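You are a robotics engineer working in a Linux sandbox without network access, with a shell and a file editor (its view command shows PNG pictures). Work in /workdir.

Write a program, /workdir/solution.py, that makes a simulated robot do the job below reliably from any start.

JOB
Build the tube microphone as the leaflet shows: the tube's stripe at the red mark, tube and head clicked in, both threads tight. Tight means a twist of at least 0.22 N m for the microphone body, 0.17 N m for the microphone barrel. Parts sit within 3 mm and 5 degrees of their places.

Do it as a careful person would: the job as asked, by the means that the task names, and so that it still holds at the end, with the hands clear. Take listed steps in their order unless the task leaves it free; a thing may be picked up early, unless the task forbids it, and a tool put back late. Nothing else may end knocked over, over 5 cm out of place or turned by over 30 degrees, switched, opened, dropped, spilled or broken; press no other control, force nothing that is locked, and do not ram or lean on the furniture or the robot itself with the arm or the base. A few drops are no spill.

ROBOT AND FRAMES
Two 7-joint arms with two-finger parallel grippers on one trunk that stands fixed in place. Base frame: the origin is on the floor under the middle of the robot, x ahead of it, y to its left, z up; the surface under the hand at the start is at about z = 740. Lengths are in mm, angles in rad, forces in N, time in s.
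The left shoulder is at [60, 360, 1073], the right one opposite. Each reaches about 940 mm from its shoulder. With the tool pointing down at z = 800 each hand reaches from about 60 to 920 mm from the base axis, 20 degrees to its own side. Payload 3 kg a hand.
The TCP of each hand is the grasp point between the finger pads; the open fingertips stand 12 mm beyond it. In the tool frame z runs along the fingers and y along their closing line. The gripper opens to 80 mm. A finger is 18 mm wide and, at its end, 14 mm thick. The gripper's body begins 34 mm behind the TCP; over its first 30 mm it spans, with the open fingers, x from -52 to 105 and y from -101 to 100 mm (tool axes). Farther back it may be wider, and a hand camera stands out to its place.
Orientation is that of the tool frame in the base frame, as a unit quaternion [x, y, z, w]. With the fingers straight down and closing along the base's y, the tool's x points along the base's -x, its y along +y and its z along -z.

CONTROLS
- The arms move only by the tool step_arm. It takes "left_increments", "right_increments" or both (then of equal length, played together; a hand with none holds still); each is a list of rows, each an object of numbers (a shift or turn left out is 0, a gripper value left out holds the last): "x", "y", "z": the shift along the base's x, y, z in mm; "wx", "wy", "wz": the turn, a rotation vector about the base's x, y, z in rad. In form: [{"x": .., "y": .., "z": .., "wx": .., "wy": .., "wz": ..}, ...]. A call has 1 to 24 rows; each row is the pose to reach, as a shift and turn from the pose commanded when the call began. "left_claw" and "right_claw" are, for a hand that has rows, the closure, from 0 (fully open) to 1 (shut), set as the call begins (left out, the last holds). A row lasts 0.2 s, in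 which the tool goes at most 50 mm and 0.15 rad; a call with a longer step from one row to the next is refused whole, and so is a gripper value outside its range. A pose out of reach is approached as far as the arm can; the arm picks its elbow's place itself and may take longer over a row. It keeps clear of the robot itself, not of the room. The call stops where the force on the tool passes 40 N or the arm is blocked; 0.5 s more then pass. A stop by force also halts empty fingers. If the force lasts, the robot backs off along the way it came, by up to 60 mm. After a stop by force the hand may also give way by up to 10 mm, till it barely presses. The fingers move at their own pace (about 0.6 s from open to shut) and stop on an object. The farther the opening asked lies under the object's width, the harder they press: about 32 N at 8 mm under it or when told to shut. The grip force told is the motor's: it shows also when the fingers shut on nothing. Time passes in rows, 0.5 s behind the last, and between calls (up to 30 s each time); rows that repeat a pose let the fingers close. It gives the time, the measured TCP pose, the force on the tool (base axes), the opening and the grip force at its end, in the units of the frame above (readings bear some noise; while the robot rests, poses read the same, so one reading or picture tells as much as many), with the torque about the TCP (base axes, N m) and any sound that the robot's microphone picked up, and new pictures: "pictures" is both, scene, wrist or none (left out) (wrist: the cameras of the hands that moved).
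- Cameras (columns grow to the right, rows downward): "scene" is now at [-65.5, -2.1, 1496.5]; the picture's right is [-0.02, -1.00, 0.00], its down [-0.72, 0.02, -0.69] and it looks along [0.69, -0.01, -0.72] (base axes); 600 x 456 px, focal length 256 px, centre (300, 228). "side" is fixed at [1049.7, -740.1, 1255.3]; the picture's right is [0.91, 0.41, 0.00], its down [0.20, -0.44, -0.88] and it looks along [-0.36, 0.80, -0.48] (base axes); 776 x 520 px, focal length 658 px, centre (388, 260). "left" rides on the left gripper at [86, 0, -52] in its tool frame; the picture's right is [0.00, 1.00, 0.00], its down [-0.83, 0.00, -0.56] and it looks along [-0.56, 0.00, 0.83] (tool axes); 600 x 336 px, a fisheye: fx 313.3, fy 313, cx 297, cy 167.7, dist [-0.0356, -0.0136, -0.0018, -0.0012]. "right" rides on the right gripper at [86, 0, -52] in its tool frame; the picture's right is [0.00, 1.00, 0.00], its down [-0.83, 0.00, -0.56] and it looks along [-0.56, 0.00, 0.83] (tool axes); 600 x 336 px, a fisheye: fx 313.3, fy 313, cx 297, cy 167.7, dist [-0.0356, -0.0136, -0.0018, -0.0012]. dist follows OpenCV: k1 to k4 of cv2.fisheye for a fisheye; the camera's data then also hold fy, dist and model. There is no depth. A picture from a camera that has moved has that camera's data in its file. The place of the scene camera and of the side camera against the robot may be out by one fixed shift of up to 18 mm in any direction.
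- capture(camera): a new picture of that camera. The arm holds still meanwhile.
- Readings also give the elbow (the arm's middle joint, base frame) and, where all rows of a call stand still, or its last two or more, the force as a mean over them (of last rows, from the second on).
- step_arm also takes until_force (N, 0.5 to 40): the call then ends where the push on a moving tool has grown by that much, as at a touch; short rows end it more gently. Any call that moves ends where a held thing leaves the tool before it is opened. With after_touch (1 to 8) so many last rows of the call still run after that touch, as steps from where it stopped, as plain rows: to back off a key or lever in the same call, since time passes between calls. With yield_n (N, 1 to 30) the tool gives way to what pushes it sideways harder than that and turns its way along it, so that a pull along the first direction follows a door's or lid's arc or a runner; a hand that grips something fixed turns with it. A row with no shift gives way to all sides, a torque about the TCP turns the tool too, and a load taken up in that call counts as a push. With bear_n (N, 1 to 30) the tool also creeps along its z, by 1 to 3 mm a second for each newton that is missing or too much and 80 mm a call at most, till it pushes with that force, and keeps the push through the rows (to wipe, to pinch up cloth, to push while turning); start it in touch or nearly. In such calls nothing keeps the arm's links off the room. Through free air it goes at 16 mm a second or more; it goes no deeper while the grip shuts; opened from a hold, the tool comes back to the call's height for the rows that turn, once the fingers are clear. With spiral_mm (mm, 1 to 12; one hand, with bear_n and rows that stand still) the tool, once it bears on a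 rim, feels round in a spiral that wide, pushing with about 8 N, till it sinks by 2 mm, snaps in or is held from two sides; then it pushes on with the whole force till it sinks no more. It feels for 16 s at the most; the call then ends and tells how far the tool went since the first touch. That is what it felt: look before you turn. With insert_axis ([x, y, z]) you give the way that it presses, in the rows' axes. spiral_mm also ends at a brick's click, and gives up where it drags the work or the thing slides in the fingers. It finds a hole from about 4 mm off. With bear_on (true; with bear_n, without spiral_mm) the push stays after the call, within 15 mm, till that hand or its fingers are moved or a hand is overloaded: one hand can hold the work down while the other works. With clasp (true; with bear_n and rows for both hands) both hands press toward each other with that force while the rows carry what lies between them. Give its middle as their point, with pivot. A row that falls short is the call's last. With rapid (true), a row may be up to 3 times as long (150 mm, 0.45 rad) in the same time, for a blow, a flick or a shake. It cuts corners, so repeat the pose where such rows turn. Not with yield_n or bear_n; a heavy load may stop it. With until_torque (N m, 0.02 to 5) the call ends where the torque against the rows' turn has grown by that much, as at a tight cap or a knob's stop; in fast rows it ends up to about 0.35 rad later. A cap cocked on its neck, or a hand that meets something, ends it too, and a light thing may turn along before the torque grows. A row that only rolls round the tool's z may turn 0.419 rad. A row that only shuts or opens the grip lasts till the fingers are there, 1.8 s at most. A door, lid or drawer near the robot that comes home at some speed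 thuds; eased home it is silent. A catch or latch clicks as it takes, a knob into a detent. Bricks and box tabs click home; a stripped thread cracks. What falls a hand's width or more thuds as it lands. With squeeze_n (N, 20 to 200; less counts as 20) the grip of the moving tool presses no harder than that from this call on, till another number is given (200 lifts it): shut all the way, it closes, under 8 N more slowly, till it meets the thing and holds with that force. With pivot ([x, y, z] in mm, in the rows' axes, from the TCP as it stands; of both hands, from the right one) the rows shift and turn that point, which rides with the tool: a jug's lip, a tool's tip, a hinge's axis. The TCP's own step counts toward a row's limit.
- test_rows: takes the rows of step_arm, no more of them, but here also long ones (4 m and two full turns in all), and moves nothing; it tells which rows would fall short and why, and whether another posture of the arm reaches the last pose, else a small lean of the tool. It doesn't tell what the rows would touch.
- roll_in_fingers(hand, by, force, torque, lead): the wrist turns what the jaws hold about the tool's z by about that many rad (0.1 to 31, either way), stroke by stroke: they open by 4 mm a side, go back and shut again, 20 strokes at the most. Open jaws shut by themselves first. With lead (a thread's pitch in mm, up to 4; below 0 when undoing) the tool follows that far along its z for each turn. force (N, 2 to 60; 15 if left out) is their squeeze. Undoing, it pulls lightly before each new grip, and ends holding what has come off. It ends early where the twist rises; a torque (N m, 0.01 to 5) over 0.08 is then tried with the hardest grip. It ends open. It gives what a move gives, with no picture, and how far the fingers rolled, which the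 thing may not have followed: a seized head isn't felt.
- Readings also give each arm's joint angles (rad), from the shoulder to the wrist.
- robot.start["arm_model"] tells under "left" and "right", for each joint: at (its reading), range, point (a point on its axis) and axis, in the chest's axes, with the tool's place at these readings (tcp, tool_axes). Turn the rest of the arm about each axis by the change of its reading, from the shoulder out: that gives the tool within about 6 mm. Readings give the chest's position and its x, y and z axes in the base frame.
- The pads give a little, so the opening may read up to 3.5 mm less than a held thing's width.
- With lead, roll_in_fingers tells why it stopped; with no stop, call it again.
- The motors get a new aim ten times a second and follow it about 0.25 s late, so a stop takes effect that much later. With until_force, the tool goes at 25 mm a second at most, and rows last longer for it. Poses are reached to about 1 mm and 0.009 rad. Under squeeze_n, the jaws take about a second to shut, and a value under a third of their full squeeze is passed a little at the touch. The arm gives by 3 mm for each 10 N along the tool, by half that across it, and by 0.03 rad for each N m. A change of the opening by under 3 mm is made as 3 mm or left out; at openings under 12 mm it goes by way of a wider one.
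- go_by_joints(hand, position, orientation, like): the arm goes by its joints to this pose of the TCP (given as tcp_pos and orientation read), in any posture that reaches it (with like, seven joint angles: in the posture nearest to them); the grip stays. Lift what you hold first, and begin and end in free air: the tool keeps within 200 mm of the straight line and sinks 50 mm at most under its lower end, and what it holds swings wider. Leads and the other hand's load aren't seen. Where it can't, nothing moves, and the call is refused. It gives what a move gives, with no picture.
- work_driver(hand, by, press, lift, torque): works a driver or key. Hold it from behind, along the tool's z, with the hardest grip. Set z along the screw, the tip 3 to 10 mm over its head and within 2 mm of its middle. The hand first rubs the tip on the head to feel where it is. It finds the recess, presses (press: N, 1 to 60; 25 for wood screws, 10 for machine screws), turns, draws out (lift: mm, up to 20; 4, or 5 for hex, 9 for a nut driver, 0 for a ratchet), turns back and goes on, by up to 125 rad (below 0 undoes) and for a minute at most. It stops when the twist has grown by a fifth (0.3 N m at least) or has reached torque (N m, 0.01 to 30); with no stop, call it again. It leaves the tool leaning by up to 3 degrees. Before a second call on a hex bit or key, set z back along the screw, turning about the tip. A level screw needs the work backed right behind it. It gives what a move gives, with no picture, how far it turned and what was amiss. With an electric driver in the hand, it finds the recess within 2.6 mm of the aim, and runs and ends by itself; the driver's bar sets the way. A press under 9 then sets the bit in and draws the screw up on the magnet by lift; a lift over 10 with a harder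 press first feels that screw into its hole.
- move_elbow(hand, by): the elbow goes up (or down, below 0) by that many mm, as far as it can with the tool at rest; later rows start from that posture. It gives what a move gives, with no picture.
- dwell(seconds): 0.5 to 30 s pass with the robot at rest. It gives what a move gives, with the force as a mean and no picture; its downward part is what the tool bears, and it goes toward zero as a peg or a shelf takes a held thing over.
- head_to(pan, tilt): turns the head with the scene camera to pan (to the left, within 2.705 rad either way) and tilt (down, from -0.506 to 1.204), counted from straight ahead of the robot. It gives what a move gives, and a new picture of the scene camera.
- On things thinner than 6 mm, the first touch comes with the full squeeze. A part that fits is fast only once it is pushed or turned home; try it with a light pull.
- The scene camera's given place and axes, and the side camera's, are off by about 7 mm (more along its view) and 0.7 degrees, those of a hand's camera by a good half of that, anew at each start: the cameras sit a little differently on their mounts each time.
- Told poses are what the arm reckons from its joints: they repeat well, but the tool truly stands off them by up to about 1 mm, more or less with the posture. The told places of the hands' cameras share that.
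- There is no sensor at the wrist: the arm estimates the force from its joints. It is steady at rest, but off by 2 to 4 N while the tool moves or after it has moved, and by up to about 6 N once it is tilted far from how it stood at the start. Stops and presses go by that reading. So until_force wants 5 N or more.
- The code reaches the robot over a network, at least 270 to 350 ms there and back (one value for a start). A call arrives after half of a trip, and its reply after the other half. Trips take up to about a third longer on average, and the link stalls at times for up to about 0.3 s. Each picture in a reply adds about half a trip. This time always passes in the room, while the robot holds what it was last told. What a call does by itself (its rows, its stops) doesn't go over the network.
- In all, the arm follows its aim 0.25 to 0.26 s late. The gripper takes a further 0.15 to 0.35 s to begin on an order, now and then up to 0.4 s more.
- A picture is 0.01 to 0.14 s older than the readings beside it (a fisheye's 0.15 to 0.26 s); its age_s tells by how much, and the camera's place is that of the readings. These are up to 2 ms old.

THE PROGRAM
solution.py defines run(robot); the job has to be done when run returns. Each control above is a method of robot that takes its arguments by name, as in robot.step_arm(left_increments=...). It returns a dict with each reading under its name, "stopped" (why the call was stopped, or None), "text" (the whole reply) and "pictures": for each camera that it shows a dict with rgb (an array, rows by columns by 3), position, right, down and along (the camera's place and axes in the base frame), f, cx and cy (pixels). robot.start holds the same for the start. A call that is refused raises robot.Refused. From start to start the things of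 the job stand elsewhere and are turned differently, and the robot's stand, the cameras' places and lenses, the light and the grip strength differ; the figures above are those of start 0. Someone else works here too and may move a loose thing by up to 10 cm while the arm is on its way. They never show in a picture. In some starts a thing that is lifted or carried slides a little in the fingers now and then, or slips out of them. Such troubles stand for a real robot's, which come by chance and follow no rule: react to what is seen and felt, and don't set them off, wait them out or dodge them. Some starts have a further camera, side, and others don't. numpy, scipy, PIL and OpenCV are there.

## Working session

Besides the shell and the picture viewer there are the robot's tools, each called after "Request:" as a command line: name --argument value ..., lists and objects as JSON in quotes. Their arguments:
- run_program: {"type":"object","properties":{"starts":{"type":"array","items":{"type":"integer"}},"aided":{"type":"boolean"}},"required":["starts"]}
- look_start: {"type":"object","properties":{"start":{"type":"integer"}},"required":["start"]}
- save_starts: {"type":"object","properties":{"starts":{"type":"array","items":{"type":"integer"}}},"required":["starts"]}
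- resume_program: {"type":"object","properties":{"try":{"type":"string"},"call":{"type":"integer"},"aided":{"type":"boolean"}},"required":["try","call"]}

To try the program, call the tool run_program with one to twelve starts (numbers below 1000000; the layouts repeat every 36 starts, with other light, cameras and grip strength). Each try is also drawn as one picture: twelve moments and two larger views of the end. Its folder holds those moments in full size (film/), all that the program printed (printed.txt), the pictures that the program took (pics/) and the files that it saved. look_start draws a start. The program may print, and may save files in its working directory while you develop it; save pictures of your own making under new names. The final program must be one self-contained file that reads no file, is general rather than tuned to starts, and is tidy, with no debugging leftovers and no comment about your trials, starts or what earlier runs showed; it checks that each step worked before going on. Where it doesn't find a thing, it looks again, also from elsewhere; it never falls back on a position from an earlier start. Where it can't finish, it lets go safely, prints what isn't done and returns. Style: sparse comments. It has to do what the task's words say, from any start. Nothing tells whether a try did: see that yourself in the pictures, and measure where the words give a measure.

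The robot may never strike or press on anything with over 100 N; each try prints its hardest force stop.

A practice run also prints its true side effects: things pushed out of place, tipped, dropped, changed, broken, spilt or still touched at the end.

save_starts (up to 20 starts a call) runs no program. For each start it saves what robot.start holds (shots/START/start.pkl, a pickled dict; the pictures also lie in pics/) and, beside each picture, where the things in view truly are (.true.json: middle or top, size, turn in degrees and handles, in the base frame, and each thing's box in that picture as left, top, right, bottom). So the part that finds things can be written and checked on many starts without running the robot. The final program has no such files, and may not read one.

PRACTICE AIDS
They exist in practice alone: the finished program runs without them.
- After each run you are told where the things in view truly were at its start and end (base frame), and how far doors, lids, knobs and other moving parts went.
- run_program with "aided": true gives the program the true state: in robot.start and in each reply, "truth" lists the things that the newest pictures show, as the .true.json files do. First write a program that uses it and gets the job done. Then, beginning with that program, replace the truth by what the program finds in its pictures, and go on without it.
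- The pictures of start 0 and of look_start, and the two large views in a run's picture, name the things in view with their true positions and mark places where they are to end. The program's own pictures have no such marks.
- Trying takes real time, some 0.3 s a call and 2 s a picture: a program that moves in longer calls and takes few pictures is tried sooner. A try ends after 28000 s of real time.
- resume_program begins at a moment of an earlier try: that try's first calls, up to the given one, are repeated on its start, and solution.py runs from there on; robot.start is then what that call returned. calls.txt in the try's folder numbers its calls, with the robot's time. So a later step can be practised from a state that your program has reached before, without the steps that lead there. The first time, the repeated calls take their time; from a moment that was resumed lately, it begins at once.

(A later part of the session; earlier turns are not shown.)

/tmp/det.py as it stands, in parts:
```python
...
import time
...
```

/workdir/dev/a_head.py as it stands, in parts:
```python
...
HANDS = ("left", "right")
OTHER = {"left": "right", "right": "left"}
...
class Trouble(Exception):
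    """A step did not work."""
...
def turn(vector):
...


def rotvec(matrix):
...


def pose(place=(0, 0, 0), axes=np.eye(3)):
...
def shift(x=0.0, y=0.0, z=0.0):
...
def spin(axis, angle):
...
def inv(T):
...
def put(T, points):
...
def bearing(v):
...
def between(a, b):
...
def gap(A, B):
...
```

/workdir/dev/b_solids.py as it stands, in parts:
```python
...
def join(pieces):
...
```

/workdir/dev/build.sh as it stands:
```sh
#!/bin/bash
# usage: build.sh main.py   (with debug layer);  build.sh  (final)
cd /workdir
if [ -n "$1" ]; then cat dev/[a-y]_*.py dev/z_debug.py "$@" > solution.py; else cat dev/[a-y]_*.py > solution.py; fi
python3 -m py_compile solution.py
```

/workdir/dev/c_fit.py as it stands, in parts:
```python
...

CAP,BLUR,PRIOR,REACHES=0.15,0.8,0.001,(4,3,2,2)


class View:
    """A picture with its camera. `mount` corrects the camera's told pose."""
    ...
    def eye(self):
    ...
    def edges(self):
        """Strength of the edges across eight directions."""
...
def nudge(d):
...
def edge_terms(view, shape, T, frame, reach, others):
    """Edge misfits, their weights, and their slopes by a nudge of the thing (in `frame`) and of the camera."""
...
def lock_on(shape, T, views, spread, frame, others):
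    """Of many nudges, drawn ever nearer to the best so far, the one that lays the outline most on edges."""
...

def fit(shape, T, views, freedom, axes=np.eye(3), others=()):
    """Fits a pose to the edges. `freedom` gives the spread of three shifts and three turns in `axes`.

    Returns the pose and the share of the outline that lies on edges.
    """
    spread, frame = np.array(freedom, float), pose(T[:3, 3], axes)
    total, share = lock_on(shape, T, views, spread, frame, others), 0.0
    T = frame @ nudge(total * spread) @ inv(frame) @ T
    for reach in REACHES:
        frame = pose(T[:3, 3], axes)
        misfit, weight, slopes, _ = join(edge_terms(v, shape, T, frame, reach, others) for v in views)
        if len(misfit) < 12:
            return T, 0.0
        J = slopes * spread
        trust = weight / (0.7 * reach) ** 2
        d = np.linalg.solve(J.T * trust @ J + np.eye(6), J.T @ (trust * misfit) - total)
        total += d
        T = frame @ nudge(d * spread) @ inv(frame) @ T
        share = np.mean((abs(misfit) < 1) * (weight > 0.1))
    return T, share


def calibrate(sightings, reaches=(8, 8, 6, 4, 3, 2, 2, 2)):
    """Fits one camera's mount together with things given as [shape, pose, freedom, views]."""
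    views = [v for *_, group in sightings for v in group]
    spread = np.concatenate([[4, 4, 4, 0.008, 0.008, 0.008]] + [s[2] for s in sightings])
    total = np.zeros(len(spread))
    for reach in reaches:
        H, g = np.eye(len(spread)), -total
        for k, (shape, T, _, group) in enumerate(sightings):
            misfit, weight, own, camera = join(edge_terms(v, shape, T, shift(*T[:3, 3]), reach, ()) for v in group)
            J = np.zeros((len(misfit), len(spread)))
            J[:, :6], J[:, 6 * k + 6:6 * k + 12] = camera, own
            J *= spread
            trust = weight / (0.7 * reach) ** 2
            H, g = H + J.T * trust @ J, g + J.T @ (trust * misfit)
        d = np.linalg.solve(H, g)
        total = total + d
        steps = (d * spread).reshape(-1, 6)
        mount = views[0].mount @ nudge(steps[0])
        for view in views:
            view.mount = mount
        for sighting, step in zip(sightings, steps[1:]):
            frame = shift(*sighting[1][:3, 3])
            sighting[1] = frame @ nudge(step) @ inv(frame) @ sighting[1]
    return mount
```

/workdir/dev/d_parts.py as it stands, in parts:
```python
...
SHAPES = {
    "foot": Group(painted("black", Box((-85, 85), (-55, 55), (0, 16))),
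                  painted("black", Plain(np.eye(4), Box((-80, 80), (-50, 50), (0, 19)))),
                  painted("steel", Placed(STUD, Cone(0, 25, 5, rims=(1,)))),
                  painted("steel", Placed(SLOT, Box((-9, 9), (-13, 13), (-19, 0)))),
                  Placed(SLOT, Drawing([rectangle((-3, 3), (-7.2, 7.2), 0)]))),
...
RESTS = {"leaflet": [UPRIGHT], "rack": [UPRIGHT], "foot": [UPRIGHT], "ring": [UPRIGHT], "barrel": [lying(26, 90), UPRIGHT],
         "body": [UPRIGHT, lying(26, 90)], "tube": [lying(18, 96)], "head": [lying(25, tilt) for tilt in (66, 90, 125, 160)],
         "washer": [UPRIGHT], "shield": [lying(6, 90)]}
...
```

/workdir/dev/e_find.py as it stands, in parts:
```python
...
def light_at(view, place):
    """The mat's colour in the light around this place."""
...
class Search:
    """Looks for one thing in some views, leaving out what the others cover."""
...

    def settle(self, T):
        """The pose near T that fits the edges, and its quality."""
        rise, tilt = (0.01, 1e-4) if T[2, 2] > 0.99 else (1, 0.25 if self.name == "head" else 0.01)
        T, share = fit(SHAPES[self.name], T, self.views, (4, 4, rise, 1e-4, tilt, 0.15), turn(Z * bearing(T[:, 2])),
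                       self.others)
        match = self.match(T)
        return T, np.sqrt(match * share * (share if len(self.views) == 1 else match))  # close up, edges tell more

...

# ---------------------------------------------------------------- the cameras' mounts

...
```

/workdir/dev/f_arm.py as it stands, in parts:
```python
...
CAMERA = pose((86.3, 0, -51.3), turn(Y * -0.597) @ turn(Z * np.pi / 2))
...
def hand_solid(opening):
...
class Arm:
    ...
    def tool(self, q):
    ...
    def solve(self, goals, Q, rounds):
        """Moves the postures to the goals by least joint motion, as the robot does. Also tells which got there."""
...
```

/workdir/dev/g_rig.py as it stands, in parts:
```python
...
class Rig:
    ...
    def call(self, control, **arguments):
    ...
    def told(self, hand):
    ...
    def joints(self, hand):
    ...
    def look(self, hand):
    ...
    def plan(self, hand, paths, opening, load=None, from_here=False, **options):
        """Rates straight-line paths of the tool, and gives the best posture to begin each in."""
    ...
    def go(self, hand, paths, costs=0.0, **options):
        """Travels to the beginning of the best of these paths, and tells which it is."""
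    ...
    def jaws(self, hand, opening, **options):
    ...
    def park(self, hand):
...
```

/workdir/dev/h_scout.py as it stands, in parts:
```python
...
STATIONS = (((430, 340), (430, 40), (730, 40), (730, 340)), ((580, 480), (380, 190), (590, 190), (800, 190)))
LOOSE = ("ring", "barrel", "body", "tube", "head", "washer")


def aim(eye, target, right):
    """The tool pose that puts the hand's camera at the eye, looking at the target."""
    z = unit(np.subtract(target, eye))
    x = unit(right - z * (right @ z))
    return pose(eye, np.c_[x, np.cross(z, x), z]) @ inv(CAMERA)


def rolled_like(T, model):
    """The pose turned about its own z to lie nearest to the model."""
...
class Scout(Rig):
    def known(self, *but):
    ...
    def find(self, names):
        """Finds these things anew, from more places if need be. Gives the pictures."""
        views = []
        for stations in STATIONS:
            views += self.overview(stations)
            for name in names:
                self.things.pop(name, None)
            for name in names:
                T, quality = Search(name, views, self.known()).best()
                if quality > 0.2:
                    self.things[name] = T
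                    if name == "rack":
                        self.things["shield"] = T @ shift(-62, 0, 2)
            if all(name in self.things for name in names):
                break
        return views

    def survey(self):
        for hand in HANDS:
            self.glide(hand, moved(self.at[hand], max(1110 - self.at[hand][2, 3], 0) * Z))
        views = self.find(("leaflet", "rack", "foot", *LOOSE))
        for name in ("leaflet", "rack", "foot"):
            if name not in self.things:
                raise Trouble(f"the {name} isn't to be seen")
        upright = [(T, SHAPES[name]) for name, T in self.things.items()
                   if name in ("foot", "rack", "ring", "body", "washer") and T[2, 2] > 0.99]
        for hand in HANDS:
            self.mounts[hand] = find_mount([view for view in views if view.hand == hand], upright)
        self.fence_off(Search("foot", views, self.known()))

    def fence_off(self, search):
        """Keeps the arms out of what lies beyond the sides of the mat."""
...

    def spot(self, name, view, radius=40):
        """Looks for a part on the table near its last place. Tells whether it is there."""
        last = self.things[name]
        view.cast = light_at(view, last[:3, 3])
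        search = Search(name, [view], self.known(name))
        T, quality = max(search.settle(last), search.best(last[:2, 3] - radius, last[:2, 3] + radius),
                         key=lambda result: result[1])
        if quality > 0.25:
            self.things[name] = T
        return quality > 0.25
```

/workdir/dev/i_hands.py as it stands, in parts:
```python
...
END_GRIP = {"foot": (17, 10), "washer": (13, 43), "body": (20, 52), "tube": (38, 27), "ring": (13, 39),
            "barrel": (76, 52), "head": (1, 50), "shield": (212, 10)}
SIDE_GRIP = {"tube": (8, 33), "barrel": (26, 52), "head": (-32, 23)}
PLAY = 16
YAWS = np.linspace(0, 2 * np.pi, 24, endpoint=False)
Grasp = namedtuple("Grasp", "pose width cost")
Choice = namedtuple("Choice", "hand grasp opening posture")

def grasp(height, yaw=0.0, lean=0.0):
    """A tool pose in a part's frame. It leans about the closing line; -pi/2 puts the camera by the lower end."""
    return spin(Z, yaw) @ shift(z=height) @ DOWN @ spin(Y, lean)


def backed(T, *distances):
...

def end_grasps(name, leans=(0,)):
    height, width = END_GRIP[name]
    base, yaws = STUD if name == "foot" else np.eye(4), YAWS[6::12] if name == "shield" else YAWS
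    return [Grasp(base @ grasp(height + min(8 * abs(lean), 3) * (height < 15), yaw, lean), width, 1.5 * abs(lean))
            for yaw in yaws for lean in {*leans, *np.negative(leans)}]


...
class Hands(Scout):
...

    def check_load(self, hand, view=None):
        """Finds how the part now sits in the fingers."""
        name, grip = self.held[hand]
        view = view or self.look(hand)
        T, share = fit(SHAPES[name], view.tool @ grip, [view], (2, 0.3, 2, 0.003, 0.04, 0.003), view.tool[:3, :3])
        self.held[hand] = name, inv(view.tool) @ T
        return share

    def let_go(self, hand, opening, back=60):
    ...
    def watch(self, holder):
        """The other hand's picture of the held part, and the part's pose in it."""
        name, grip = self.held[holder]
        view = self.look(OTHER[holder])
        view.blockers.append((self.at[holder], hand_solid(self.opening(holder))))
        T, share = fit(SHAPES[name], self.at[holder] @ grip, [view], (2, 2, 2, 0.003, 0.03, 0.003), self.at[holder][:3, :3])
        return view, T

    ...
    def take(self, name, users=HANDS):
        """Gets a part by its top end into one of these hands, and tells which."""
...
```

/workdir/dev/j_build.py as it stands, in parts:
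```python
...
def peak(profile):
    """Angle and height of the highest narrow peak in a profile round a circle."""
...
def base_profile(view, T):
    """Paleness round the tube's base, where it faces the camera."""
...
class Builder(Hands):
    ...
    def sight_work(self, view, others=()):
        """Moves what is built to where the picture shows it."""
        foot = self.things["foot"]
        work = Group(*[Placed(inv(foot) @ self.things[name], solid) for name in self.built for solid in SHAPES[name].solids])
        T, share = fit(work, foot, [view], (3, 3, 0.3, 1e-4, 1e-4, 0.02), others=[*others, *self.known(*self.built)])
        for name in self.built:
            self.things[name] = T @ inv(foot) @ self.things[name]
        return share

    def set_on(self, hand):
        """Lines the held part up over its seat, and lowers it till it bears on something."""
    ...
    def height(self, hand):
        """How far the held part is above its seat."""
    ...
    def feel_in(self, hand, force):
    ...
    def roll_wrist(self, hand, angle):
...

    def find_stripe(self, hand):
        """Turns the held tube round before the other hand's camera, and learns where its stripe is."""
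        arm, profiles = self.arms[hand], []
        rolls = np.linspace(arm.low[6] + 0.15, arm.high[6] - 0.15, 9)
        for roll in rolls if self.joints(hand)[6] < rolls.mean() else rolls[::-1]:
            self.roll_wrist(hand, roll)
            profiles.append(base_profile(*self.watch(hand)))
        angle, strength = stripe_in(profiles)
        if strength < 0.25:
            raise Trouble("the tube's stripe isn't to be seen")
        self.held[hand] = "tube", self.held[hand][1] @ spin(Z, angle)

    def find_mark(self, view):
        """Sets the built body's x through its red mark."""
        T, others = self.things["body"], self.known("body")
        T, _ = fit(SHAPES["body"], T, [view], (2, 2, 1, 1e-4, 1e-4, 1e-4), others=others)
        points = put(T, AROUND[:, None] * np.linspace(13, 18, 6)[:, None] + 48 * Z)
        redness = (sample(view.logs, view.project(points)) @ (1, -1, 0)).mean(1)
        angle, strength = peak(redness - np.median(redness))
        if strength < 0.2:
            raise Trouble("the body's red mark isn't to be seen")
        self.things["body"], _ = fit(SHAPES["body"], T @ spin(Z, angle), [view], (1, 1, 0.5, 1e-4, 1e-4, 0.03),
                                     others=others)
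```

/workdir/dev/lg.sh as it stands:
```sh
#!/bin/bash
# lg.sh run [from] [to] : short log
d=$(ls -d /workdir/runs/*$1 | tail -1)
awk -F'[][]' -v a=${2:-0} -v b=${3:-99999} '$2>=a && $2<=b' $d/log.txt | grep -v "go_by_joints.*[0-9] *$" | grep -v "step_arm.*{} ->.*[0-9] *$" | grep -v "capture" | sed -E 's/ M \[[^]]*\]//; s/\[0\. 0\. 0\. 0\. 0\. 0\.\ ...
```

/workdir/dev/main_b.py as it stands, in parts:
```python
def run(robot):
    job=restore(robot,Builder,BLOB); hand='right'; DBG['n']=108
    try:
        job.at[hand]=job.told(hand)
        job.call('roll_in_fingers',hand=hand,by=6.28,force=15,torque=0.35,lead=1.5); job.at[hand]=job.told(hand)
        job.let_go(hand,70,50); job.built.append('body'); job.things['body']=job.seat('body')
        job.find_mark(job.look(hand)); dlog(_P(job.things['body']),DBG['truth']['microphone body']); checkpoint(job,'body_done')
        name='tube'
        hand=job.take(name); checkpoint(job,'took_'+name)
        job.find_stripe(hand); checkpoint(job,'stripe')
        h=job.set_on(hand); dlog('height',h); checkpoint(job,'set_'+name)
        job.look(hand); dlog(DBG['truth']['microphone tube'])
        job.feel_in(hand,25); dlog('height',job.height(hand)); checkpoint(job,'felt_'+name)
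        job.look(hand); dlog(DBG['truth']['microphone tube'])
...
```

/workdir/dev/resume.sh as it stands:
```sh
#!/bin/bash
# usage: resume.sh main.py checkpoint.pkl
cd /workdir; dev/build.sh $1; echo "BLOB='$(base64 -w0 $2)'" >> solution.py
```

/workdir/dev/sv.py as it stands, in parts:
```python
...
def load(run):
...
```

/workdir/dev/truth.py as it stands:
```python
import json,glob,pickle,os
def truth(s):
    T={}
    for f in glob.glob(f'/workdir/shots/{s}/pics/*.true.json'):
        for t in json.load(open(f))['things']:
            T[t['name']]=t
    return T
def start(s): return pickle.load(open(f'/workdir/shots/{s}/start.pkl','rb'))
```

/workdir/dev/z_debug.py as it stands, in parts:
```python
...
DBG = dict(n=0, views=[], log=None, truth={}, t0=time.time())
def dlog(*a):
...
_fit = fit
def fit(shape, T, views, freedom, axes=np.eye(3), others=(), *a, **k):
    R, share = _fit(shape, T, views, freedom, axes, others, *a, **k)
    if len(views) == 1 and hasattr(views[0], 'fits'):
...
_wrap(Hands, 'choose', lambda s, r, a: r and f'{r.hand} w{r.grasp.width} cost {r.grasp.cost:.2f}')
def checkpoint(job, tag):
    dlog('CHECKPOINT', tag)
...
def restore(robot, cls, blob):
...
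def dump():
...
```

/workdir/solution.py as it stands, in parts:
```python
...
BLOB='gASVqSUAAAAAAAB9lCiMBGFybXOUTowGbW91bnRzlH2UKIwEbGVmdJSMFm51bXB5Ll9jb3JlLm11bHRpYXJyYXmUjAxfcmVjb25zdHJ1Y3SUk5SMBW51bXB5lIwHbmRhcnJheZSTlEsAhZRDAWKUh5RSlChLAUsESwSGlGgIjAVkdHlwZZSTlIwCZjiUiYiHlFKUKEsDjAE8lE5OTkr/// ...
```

```bash
cd /workdir; python3 - <<'E'
s=open('dev/c_fit.py').read()
s=s.replace("CAP,BLUR,PRIOR,REACHES=0.15,0.8,0.001,(4,3,2,2)\n\n\n","").replace("CAP","0.12").replace("BLUR","0.9").replace("PRIOR","0.001").replace("in REACHES","in (4, 3, 2, 2)")
open('dev/c_fit.py','w').write(s)
E
python3 /tmp/det.py 36 37 41 48 42 > /tmp/o0 & python3 /tmp/det.py 43 47 49 53 61 > /tmp/o1; wait; cat /tmp/o0 /tmp/o1
python3 - <<'E'
s=open('/workdir/dev/main_b.py').read()
a=s.index("        job.at[hand]=job.told(hand)\n"); b=s.index("        name='tube'")
open('/workdir/dev/main_b.py','w').write((s[:a]+s[b:]).replace("; DBG['n']=108",""))
E
dev/resume.sh dev/main_b.py runs/013_start83/cp_112_body_done.pkl
```

```text
36 22 leaflet 0.35 2/0 | rack 0.44 1/0 | foot 0.61 1/0 | ring 0.54 2/0 | barrel 0.58 2/0 | body 0.50 1/0 | tube 0.39 42/134 !!! 0.17 | head 0.47 2/2 | washer 0.64 2/0
37 22 leaflet 0.40 3/0 | rack 0.48 1/0 | foot 0.61 1/0 | ring 0.50 1/0 | barrel 0.57 1/0 | body 0.48 1/0 | tube 0.47 1/4 | head 0.53 2/2 | washer 0.71 1/0
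41 21 leaflet 0.35 -1/-1 | rack 0.49 0/0 | foot 0.61 1/0 | ring 0.56 0/0 | barrel 0.56 1/1 | body 0.48 1/0 | tube 0.44 6/30 !!! 0.50 | head 0.41 1/1 | washer 0.57 0/0
48 22 leaflet 0.33 2/1 | rack 0.44 1/0 | foot 0.64 2/0 | ring 0.43 0/0 | barrel 0.41 9/6 !!! 0.50 | body 0.49 2/0 | tube 0.41 20/168 !!! 0.48 | head 0.37 1/3 | washer 0.57 2/0
42 22 leaflet 0.28 2/0 | rack 0.43 2/0 | foot 0.55 1/0 | ring 0.47 2/0 | barrel 0.54 2/1 | body 0.36 1/0 | tube 0.37 1/1 | head 0.42 1/1 | washer 0.52 1/0
43 23 leaflet 0.39 3/0 | rack 0.46 2/0 | foot 0.62 1/0 | ring 0.55 2/0 | barrel 0.55 1/1 | body 0.50 2/0 | tube 0.41 4/18 !!! 0.44 | head 0.54 2/1 | washer 0.67 2/0
47 23 leaflet 0.34 6/0 | rack 0.46 1/0 | foot 0.58 1/0 | ring 0.49 1/0 | barrel 0.43 95/179 !!! 0.54 | body 0.47 2/0 | tube 0.42 1/2 | head 0.42 2/5 | washer 0.49 0/0
49 22 leaflet 0.40 1/0 | rack 0.44 1/0 | foot 0.60 1/0 | ring 0.48 1/0 | barrel 0.51 1/1 | body 0.41 1/0 | tube 0.39 4/29 !!! 0.36 | head 0.39 1/3 | washer 0.60 1/0
53 23 leaflet 0.35 2/1 | rack 0.39 1/0 | foot 0.57 1/0 | ring 0.44 0/0 | barrel 0.49 3/1 | body 0.47 2/0 | tube 0.40 18/168 !!! 0.42 | head 0.46 3/1 | washer 0.58 2/0
61 22 leaflet 0.30 2/1 | rack 0.53 1/0 | foot 0.61 1/0 | ring 0.45 1/0 | barrel 0.51 1/0 | body 0.46 2/0 | tube 0.40 11/69 !!! 0.40 | head 0.45 1/13 !!! 0.42 | washer 0.54 1/0
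```

Request:
resume_program --try "013_start83" --call 112 --aided true

```text
start 83: the program ran to its end; ended at 421 s after 69 calls; force stops 0; side effects: tm tube is still touched; picture: runs/014_start83/film.png
truly, at the start (base frame, mm): microphone foot middle [561.0, 23.0, 762.0], turned 16.0 degrees; shock washer middle [563.0, 390.0, 747.0], turned 122.0 degrees; tube damper ring middle [429.0, -233.0, 746.0], turned 4.0 degrees; pop shield middle [710.0, -382.0, 852.0], turned -90.0 degrees; microphone body middle [743.0, -107.0, 764.0], turned 48.0 degrees; microphone tube middle [570.0, -175.0, 756.0], turned -103.0 degrees; microphone barrel middle [783.0, 238.0, 766.0], turned 54.0 degrees; capsule head middle [634.0, -312.0, 765.0], turned 100.0 degrees
truly, at the end (base frame, mm): microphone foot middle [560.0, 23.0, 762.0], turned 16.0 degrees; shock washer middle [532.0, 14.0, 766.0], turned 48.0 degrees; tube damper ring middle [429.0, -233.0, 746.0], turned 4.0 degrees; pop shield middle [710.0, -382.0, 852.0], turned -90.0 degrees; microphone body middle [531.0, 14.0, 797.0], turned 86.0 degrees; microphone tube middle [531.0, 14.0, 843.0], turned 88.0 degrees; microphone barrel middle [783.0, 238.0, 766.0], turned 54.0 degrees; capsule head middle [634.0, -312.0, 765.0], turned 100.0 degrees; leaflet middle [926.0, -75.0, 873.0], turned -96.0 degrees
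calls 181 real 158
```

```bash
cd /workdir; dev/lg.sh start83
```

```text
[112] choose tube left w33 cost 0.00
[115] t313 step_arm left {'left_claw': 0.39} -> [ 399.8 520. 1130. ] F [-0.3 -1.2 0. ] w 49.3 0.1 
[119] best tube q 0.31 [ 590.45 -164.38 758.16] hd -145 tilt 96
[119] spot tube True [ 590.42 -168.08 757.91] hd -164 tilt 96
[122] best tube q 0.33 [ 590.95 -168.17 758.45] hd -165 tilt 96
[122] spot tube True [ 589.58 -168.51 757.79] hd -165 tilt 96
[126] t328 step_arm left [ 2.64 0.52 -24.85 0. 0. 0. ] {'until_force': 12} -> [ 582. -171.4 757.1] F [-0.1 -2. -0.2] w 49.3 0.1 
[127] t330 step_arm left {'left_claw': 0.74} -> [ 582. -171.1 756.6] F [-0.1 -2.1 -0.2] w 31.6 39.4 
[133] t340 step_arm right {'right_claw': 0.46} -> [ 400.1 -519.8 1129.9] F [ 0.2 -1.1 0.5] w 43.5 0.0 
[134] fit tube check_load 0.71 at [642.99 -74.76 832.87] moved [ 0.54 0.08 -0.8 ] [0. 0.27 0.02]
[138] fit tube watch 0.79 at [644.22 -75.14 832.21] moved [0.65 1.26 0.29] [ 0. -0.38 -0.01]
[140] fit tube watch 0.72 at [644.5 -74.91 832.05] moved [0.99 1.4 0.16] [-0. -0.08 -0.02]
[143] t353 step_arm right [ 8.47 15.56 -17.64 0. 0. 0. ] {'until_force': 12} -> [631.6 -97.4 859.1] F [-1. 0.1 1. ] w 43.5 0.0 
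[144] t355 step_arm right {'right_claw': 0.81} -> [632.1 -97.7 859.2] F [-1.5 -0.2 0.4] w 25.5 39.4 
[145] t357 step_arm left {'left_claw': 0.0} -> [639.9 -81.1 838.6] F [ 2.3 -1.2 1. ] w 79.5 0.1 
[146] CHECKPOINT took_tube
[149] fit tube watch 0.77 at [643.74 -74.79 833.98] moved [-0.01 -1. -1.37] [-0.02 0.59 0. ]
[151] fit tube watch 0.75 at [644.91 -75.38 833.62] moved [ 0.01 -0.02 -1.11] [-0. 0.39 0. ]
[153] fit tube watch 0.83 at [644.46 -75.13 833.6 ] moved [ 0.09 0.55 -1.02] [0.01 0.19 0. ]
[155] fit tube watch 0.77 at [643.92 -73.91 833.34] moved [ 0.53 0.83 -0.65] [ 0. -0.12 0. ]
[157] fit tube watch 0.73 at [643.14 -73.68 832.64] moved [ 0.99 1.57 -0.6 ] [ 0. -0.41 0. ]
[159] fit tube watch 0.74 at [641.68 -72.51 832.02] moved [ 1.99 1.75 -0.93] [-0.01 -0.47 -0. ]
[161] fit tube watch 0.58 at [641.51 -72.1 831.82] moved [ 3.06 0.11 -1.09] [-0.01 -0.04 0. ]
[163] fit tube watch 0.86 at [641.52 -70.34 833.56] moved [ 3.31 -0.63 -1.51] [-0.02 0.1 0. ]
[165] fit tube watch 0.74 at [642.27 -69.89 833.11] moved [ 1.94 -1.4 -1.54] [-0. 0.53 -0. ]
[165] CHECKPOINT stripe
[172] fit tube check_load 0.61 at [531.29 13.87 866.06] moved [ 0.88 -0.02 -0.97] [-0. 2.7 0. ]
[172] fit group sight_work 0.69 at [561.35 21.86 740.3 ] moved [ 0.33 -0.59 -0.22] [-0. 0. -0.12]
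[174] fit tube check_load 0.68 at [531.47 12.33 847.91] moved [ 0.37 -0.1 -0.16] [-0. 0.62 -0. ]
[174] fit group sight_work 0.69 at [561.49 21.68 740.2 ] moved [ 0.13 -0.18 -0.1 ] [-0. 0. 0.11]
[176] fit tube check_load 0.70 at [531.77 12.8 840.27] moved [ 0.61 -0.08 -0.44] [0. 0.44 0. ]
[176] fit group sight_work 0.68 at [561.16 21.83 740.18] moved [-0.32 0.15 -0.03] [-0. 0. -0.]
[178] t407 step_arm right [ 0. 0. -21. 0. 0. 0.] {'until_force': 7} -> [532. 12.9 859.8] F [-0.3 -1.2 1.2] w 25.5 38.8 stopped in row 7 (right hand): felt; 
[178] height 2.606248079328907
[178] CHECKPOINT set_tube
[179] {'name': 'microphone tube', 'centre': [531.0, 13.0, 845.0], 'size': [33.0, 33.0, 72.0], 'yaw': 88.0, 'tilt': 3, 'foot_top_z': [808.0, 882.0]}
[180] t420 step_arm right {'bear_n': 25, 'spiral_mm': 3, 'insert_axis': [0, 0, -1]} -> [531.3 15.9 857.4] F [ 0.7 -0.7 0.1] w 25.5 39.1 the right tool went since the first touch: [-0.5, 2.8, -1.9] heard: snap stopped in row 3 (right hand): it sank and bears again, or is held from two sides; 
[180] height -0.15297067282608623
[180] CHECKPOINT felt_tube
[181] {'name': 'microphone tube', 'centre': [531.0, 14.0, 843.0], 'size': [33.0, 33.0, 72.0], 'yaw': 88.0, 'tilt': 0, 'foot_top_z': [807.0, 879.0]}
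```

```bash
cd /workdir; python3 - <<'E'
s=open('dev/c_fit.py').read()
a=s.index('def fit('); b=s.index('def calibrate')
s=s[:a]+'''def fit(shape, T, views, freedom, frame=None, others=()):
    """Fits a pose to the edges. `freedom` gives the spread of three shifts and three turns in `frame`.

    Returns the pose and the share of the outline that lies on edges.
    """
    spread, frame = np.array(freedom, float), shift(*T[:3, 3]) if frame is None else frame
    local, total = inv(frame) @ T, lock_on(shape, T, views, spread, frame, others)
    frame = frame @ nudge(total * spread)
    for reach in (4, 3, 2, 2):
        misfit, weight, slopes, _ = join(edge_terms(v, shape, frame @ local, frame, reach, others) for v in views)
        if len(misfit) < 12:
            return T, 0.0
        J = slopes * spread
        trust = weight / (0.7 * reach) ** 2
        d = np.linalg.solve(J.T * trust @ J + np.eye(6), J.T @ (trust * misfit) - total)
        total, frame = total + d, frame @ nudge(d * spread)
    return frame @ local, np.mean((abs(misfit) < 1) * (weight > 0.1))


'''+s[b:]
open('dev/c_fit.py','w').write(s)

s=open('dev/e_find.py').read()
a=s.index('    def settle('); b=s.index("# ---------------------------------------------------------------- the cameras' mounts")
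s=s[:a]+'''    def pivot(self, T):
        return pose(put(T, MIDDLE.get(self.name, 0) * Z), turn(Z * bearing(T[:, 2])))

    def settle(self, T):
        """The pose near T that fits the edges, and its quality."""
        rise, tilt = (0.01, 1e-4) if T[2, 2] > 0.99 else (0.7, 0.25 if self.name == "head" else 0.01)
        T, share = fit(SHAPES[self.name], T, self.views, (4, 4, rise, 1e-4, tilt, 0.15), self.pivot(T), self.others)
        match = self.match(T)
        return T, np.sqrt(match * share * (share if len(self.views) == 1 else match))  # close up, edges tell more

    def best(self, low=(280, -680), high=(1020, 680)):
        guesses = sorted((guess for rest in RESTS[self.name] for guess in self.guesses(rest, low, high)),
                         key=lambda guess: -guess[0])
        results = [self.settle(T) for score, T in guesses[:6] if score > 0.75 * guesses[0][0]]
        for count in (12, 2):
            T = max(results, key=lambda result: result[1])[0]
            swings = np.linspace(0, 2 * np.pi, count if T[2, 2] < 0.99 else 1, endpoint=False)
            results += [self.settle(self.pivot(T) @ spin(Z, swing) @ inv(self.pivot(T)) @ T) for swing in swings]
        return max(results, key=lambda result: result[1])


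'''+s[b:]
open('dev/e_find.py','w').write(s)
s=open('dev/d_parts.py').read()
s=s.replace('SLACK = ','MIDDLE = {"tube": 8, "barrel": 48, "body": 24}\nSLACK = ')
open('dev/d_parts.py','w').write(s)

s=open('dev/i_hands.py').read()
s=s.replace('''    def check_load(self, hand, view=None):
        """Finds how the part now sits in the fingers."""
        name, grip = self.held[hand]
        view = view or self.look(hand)
        T, share = fit(SHAPES[name], view.tool @ grip, [view], (2, 0.3, 2, 0.003, 0.04, 0.003), view.tool[:3, :3])
        self.held[hand] = name, inv(view.tool) @ T
        return share
''','''    def check_load(self, hand, view=None):
        """Finds how the part now sits in the fingers. A tilt is hard to see from here, so it has to be plain."""
        name, grip = self.held[hand]
        view = view or self.look(hand)
        (T, share), (tilted, more) = (fit(SHAPES[name], view.tool @ grip, [view], freedom, view.tool) for freedom in
                                      ((1.5, 0.2, 1.5, 1e-4, 1e-4, 1e-4), (4, 0.2, 4, 1e-4, 0.12, 1e-4)))
        self.held[hand] = name, inv(view.tool) @ (tilted if more > share + 0.12 else T)
''')
s=s.replace("(2, 2, 2, 0.003, 0.03, 0.003), self.at[holder][:3, :3])","(2, 2, 2, 1e-4, 0.03, 1e-4), self.at[holder])")
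open('dev/i_hands.py','w').write(s)
s=open('dev/z_debug.py').read()
s=s.replace("def fit(shape, T, views, freedom, axes=np.eye(3), others=(), *a, **k):\n    R, share = _fit(shape, T, views, freedom, axes, others, *a, **k)","def fit(shape, T, views, freedom, frame=None, others=()):\n    R, share = _fit(shape, T, views, freedom, frame, others)\n    axes = np.eye(3) if frame is None else frame[:3, :3]")
open('dev/z_debug.py','w').write(s)
E
python3 /tmp/det.py 36 37 41 48 42 > /tmp/o0 & python3 /tmp/det.py 43 47 49 53 61 > /tmp/o1; wait; cat /tmp/o0 /tmp/o1; python3 dev/sv.py r83 c4 s1.5 b200,90,400,290 149 153 157 161 b200,136,400,336 134 172 176 181
```

```text
36 44 leaflet 0.36 2/0 | rack 0.44 2/0 | foot 0.61 1/0 | ring 0.54 2/0 | barrel 0.60 2/0 | body 0.49 1/0 | tube 0.41 44/154 !!! 0.17 | head 0.49 2/4 | washer 0.65 2/0
37 50 leaflet 0.40 3/0 | rack 0.48 1/0 | foot 0.61 1/0 | ring 0.50 1/0 | barrel 0.56 1/0 | body 0.48 1/0 | tube 0.49 1/2 | head 0.53 2/1 | washer 0.71 1/0
41 50 leaflet 0.38 -1/-1 | rack 0.49 0/0 | foot 0.61 1/0 | ring 0.57 0/0 | barrel 0.58 1/1 | body 0.49 1/0 | tube 0.50 1/1 | head 0.41 1/1 | washer 0.57 0/0
48 50 leaflet 0.33 2/1 | rack 0.45 1/0 | foot 0.64 2/0 | ring 0.43 0/0 | barrel 0.51 2/1 | body 0.51 2/0 | tube 0.46 3/1 | head 0.36 2/2 | washer 0.57 2/0
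42 50 leaflet 0.28 2/0 | rack 0.44 2/0 | foot 0.55 1/0 | ring 0.47 2/0 | barrel 0.56 1/0 | body 0.37 1/0 | tube 0.39 2/4 | head 0.41 1/1 | washer 0.53 1/0
43 45 leaflet 0.41 3/1 | rack 0.47 2/0 | foot 0.62 1/0 | ring 0.55 2/0 | barrel 0.56 2/0 | body 0.51 2/0 | tube 0.43 2/0 | head 0.55 2/2 | washer 0.67 2/0
47 50 leaflet 0.34 6/0 | rack 0.46 1/0 | foot 0.59 1/0 | ring 0.49 1/0 | barrel 0.53 2/1 | body 0.48 2/0 | tube 0.44 10/108 !!! 0.42 | head 0.43 2/5 | washer 0.49 0/0
49 50 leaflet 0.40 0/0 | rack 0.45 0/0 | foot 0.60 1/0 | ring 0.48 1/0 | barrel 0.51 2/1 | body 0.41 1/0 | tube 0.39 4/29 !!! 0.37 | head 0.40 1/2 | washer 0.60 1/0
53 52 leaflet 0.35 2/1 | rack 0.39 1/0 | foot 0.60 2/0 | ring 0.44 0/0 | barrel 0.49 3/1 | body 0.47 2/0 | tube 0.42 12/145 !!! 0.43 | head 0.46 3/1 | washer 0.58 2/0
61 49 leaflet 0.31 2/1 | rack 0.53 1/0 | foot 0.62 1/0 | ring 0.45 1/0 | barrel 0.51 1/1 | body 0.47 2/0 | tube 0.43 2/6 | head 0.50 2/14 !!! 0.43 | washer 0.54 1/0
```

View /tmp/a.png

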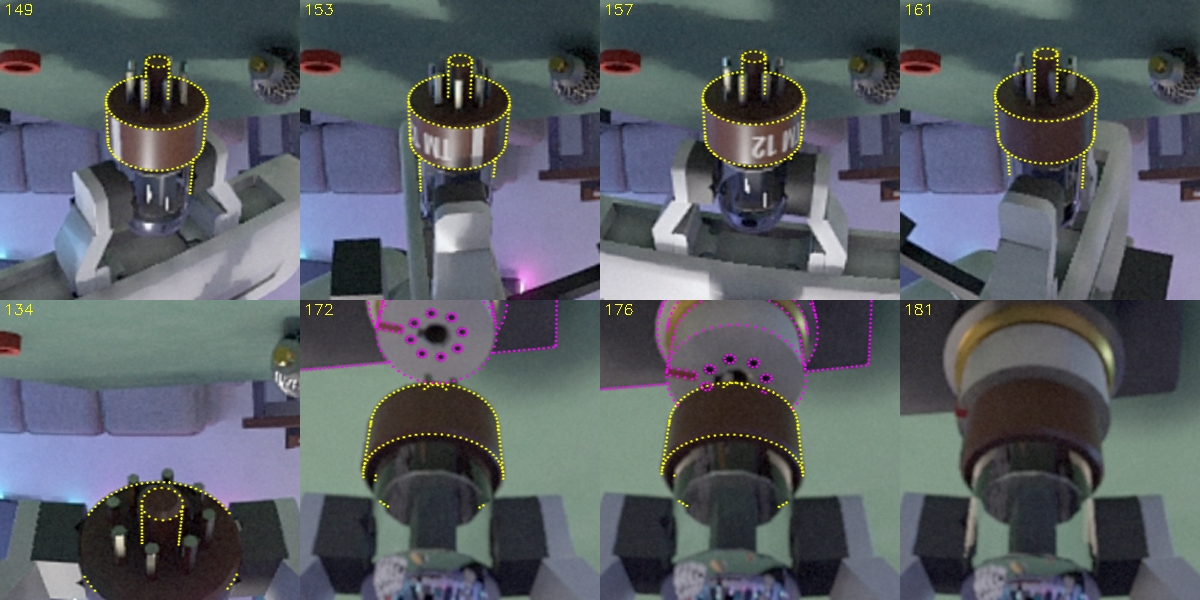

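```bash
cd /workdir; cat > /tmp/b2.py <<'E'
exec(open('/workdir/dev/dv.py').read())
import time
B=pickle.load(open('/tmp/bench.pkl','rb')); k=int(sys.argv[1]); t0=time.time(); bad=[];Q={}
for i,(s,n,p,m,o,c,T,oth) in list(enumerate(B[:-3]))[k::2]:
    if n not in sys.argv[2:]: continue
    v=View(p,m); v.tool=v.told@inv(CAMERA); v.blockers=[(v.tool,hand_solid(o))]; v.cast=c; v.cast=light_at(v,T[:3,3])
    S=Search(n,[v],[(t,SHAPES[j]) for t,j in oth]); R,q=S.best(T[:2,3]-30,T[:2,3]+50); Q.setdefault(n,[]).append(q)
    if gap(R,T)>3 or between(R[:3,2],T[:3,2])>.1: print(i,s,n,round(q,2),round(gap(R,T)),np.degrees(between(R[:3,2],T[:3,2])).round(),'true q',S.settle(T)[1].round(2))
print({n:(len(q),np.percentile(q,(0,20,50))) for n,q in Q.items()},time.time()-t0)
E
python3 /tmp/b2.py 0 tube head barrel body > /tmp/o0 & python3 /tmp/b2.py 1 tube head barrel body > /tmp/o1; wait; cat /tmp/o0 /tmp/o1
```

```text
42 43 head 0.27 25 93.0 true q 0.51
70 49 body 0.18 40 90.0 true q 0.5
82 49 barrel 0.37 81 180.0 true q 0.5
126 61 head 0.31 1 162.0 true q 0.52
{'body': (18, array([0.18, 0.5 , 0.56])), 'tube': (12, array([0.29, 0.37, 0.39])), 'barrel': (12, array([0.37, 0.5 , 0.64])), 'head': (12, array([0.27, 0.47, 0.52]))} 222.56088042259216
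41 43 head 0.57 1 179.0 true q 0.52
43 43 head 0.28 4 58.0 true q 0.37
63 47 head 0.16 21 64.0 true q 0.51
125 61 head 0.48 1 52.0 true q 0.47
{'body': (18, array([0.44, 0.51, 0.55])), 'tube': (13, array([0.25, 0.36, 0.39])), 'barrel': (12, array([0.52, 0.54, 0.64])), 'head': (11, array([0.16, 0.48, 0.51]))} 219.3042266368866
```

```bash
cd /workdir; python3 - <<'E'
s=open('dev/h_scout.py').read()
s=s.replace('''        T, quality = max(search.settle(last), search.best(last[:2, 3] - radius, last[:2, 3] + radius),
                         key=lambda result: result[1])
''','''        T, quality = search.settle(last)
        if quality < 0.45:
            T, quality = max((T, quality), search.best(last[:2, 3] - radius, last[:2, 3] + radius),
                             key=lambda result: result[1])
''')
s=s.replace('''    def spot(''','''    def peer(self, point, hands=HANDS, distance=90):
        """A close picture of a point, from the hand that gets there best."""
        slants = [(yaw, lean) for yaw in YAWS[::2] for lean in (0, -0.3, 0.3, -0.6)]
        paths = [backed(shift(*point) @ grasp(0, *slant), distance) for slant in slants]
        costs = np.abs(slants)[:, 1]
        hand = max(hands, key=lambda hand: (self.plan(hand, paths, 80, skip=(OTHER[hand],))[0] - costs).max())
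        self.park(OTHER[hand])
        self.jaws(hand, 80)
        self.go(hand, paths, costs)
        return self.look(hand)

    def spot(''')
s=s.replace('''            if all(name in self.things for name in names):
                break
        return views
''','''            if all(name in self.things for name in names):
                break
        return views

    def study_tube(self):
        """From afar its glass hardly shows, nor so which way it lies."""
        if "tube" in self.things:
            self.spot("tube", self.peer(put(self.things["tube"], 15 * Z), distance=110))
''')
s=s.replace('''        self.fence_off(Search("foot", views, self.known()))
''','''        self.fence_off(Search("foot", views, self.known()))
        self.study_tube()
''')
h=open('dev/i_hands.py').read()
a=h.index('def grasp('); b=h.index('def end_grasps')
s=s.replace('def aim(',h[a:b]+'def aim(',1).replace('LOOSE = (','YAWS = np.linspace(0, 2 * np.pi, 24, endpoint=False)\nLOOSE = (')
h=(h[:a]+h[b:]).replace('YAWS = np.linspace(0, 2 * np.pi, 24, endpoint=False)\n','')
open('dev/h_scout.py','w').write(s); open('dev/i_hands.py','w').write(h)

s=open('dev/j_build.py').read()
a=s.index('    def find_stripe('); b=s.index('    def find_mark')
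s=s[:a]+'''    def inspect(self, hand):
        """Turns the held part before the other hand's camera, to learn its tilt and where the tube's stripe is."""
        arm, (name, grip), now = self.arms[hand], self.held[hand], self.joints(hand)[6]
        rolls = np.linspace(arm.low[6] + 0.15, arm.high[6] - 0.15, 9)
        rolls = rolls if now < rolls.mean() else rolls[::-1]
        tilts, weights, profiles = [], [], []
        for roll in rolls if name == "tube" else [now + np.pi / 2 * np.sign(rolls.mean() - now)]:
            self.roll_wrist(hand, roll)
            view, T = self.watch(hand)
            tilts.append(rotvec((inv(self.at[hand]) @ T @ inv(grip))[:3, :3])[1])
            weights.append((self.at[hand][:3, 1] @ view.tool[:3, 2]) ** 2)
            profiles.append(base_profile(view, T))
        grip = spin(Y, np.average(tilts, weights=weights)) @ grip
        if name == "tube":
            angle, strength = stripe_in(profiles)
            if strength < 0.25:
                raise Trouble("the tube's stripe isn't to be seen")
            grip = grip @ spin(Z, angle)
        self.held[hand] = name, grip

'''+s[b:]
s+='''
    def misfit(self, name, view):
        """How far a part that was let go stands above its seat, as the picture shows it."""
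        self.sight_work(view, [(self.things[name], SHAPES[name])])
        seat = rolled_like(self.seat(name), self.things[name])
        self.things[name], share = fit(SHAPES[name], seat, [view], (0.4, 0.4, 4, 0.01, 0.01, 1e-4), others=self.known(name))
        return self.things[name][2, 3] - seat[2, 3], share
'''
s=s.replace("others=[*others, *self.known(*self.built)])","others=[*others, *self.known(*self.built)])")
open('dev/j_build.py','w').write(s)
s=open('dev/z_debug.py').read()
s=s.replace("def checkpoint(","""_stripe = stripe_in
def stripe_in(p):
    r = _stripe(p); dlog('   stripe', np.degrees(r[0]).round(1), round(r[1], 2), [(round(np.degrees(a)), round(float(b), 2)) for a, b in (peak(x.filled(0)) for x in p)]); return r
def TR(name):
    t = DBG['truth'].get({'foot':'microphone foot','washer':'shock washer','ring':'tube damper ring','body':'microphone body','tube':'microphone tube','barrel':'microphone barrel','head':'capsule head','shield':'pop shield'}[name])
    return t and f"TRUE {name} {t['centre']} yaw {t['yaw']} tilt {t['tilt']} z {t['foot_top_z']}"
def checkpoint(""",1)
open('dev/z_debug.py','w').write(s)
E
cat > dev/main_b.py <<'E'
def run(robot):
    job=restore(robot,Builder,BLOB); hand='right'
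    try:
        job.let_go(hand,50,60); dlog('misfit',job.misfit('tube',job.look(hand))); job.built.append('tube')
        for name in ('ring','barrel','head','shield'):
            hand=job.take(name); checkpoint(job,'took_'+name)
            if name in SIDE_GRIP: job.inspect(hand)
            h=job.set_on(hand); dlog('height',h); checkpoint(job,'set_'+name)
            job.look(hand); dlog(TR(name))
            job.feel_in(hand,25 if name=='head' else 12); dlog('height',job.height(hand)); checkpoint(job,'felt_'+name)
            job.look(hand); dlog(TR(name))
            if name=='barrel':
                for k in range(3):
                    r=job.call('roll_in_fingers',hand=hand,by=14,force=15,torque=0.27,lead=1.5); job.at[hand]=job.told(hand); job.look(hand); dlog(TR(name))
                    if r['stopped']: break
            job.let_go(hand,min(END_GRIP[name][1]+20,80),60); dlog('misfit',job.misfit(name,job.look(hand)),TR(name)); job.built.append(name); checkpoint(job,'done_'+name)
    except Trouble as e:
        print('TROUBLE',e)
    finally: dump()
E
sed -i 's/^        self.sight_work(view, \[(self.things\[name\], SHAPES\[name\])\])/        self.sight_work(view)/' dev/j_build.py
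dev/resume.sh dev/main_b.py runs/014_start83/cp_180_felt_tube.pkl
```

```text
(no output)
```

Request:
resume_program --try "014_start83" --call 180 --aided true

```text
start 83: the program ran to its end; ended at 850 s after 190 calls; force stops 0; side effects: none; picture: runs/015_start83/film.png
truly, at the start (base frame, mm): microphone foot middle [561.0, 23.0, 762.0], turned 16.0 degrees; shock washer middle [563.0, 390.0, 747.0], turned 122.0 degrees; tube damper ring middle [429.0, -233.0, 746.0], turned 4.0 degrees; pop shield middle [710.0, -382.0, 852.0], turned -90.0 degrees; microphone body middle [743.0, -107.0, 764.0], turned 48.0 degrees; microphone tube middle [570.0, -175.0, 756.0], turned -103.0 degrees; microphone barrel middle [783.0, 238.0, 766.0], turned 54.0 degrees; capsule head middle [634.0, -312.0, 765.0], turned 100.0 degrees
truly, at the end (base frame, mm): microphone foot middle [560.0, 23.0, 762.0], turned 16.0 degrees; shock washer middle [531.0, 14.0, 766.0], turned 48.0 degrees; tube damper ring middle [531.0, 15.0, 844.0], turned -22.0 degrees; pop shield middle [610.0, 37.0, 871.0], turned 15.0 degrees; microphone body middle [531.0, 14.0, 797.0], turned 68.0 degrees; microphone tube middle [531.0, 14.0, 843.0], turned 69.0 degrees; microphone barrel middle [531.0, 14.0, 851.0], turned -15.0 degrees; capsule head middle [531.0, 15.0, 928.0], turned -44.0 degrees; leaflet middle [926.0, -75.0, 873.0], turned -96.0 degrees
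TROUBLE the right arm fell short
calls 370 real 684
```

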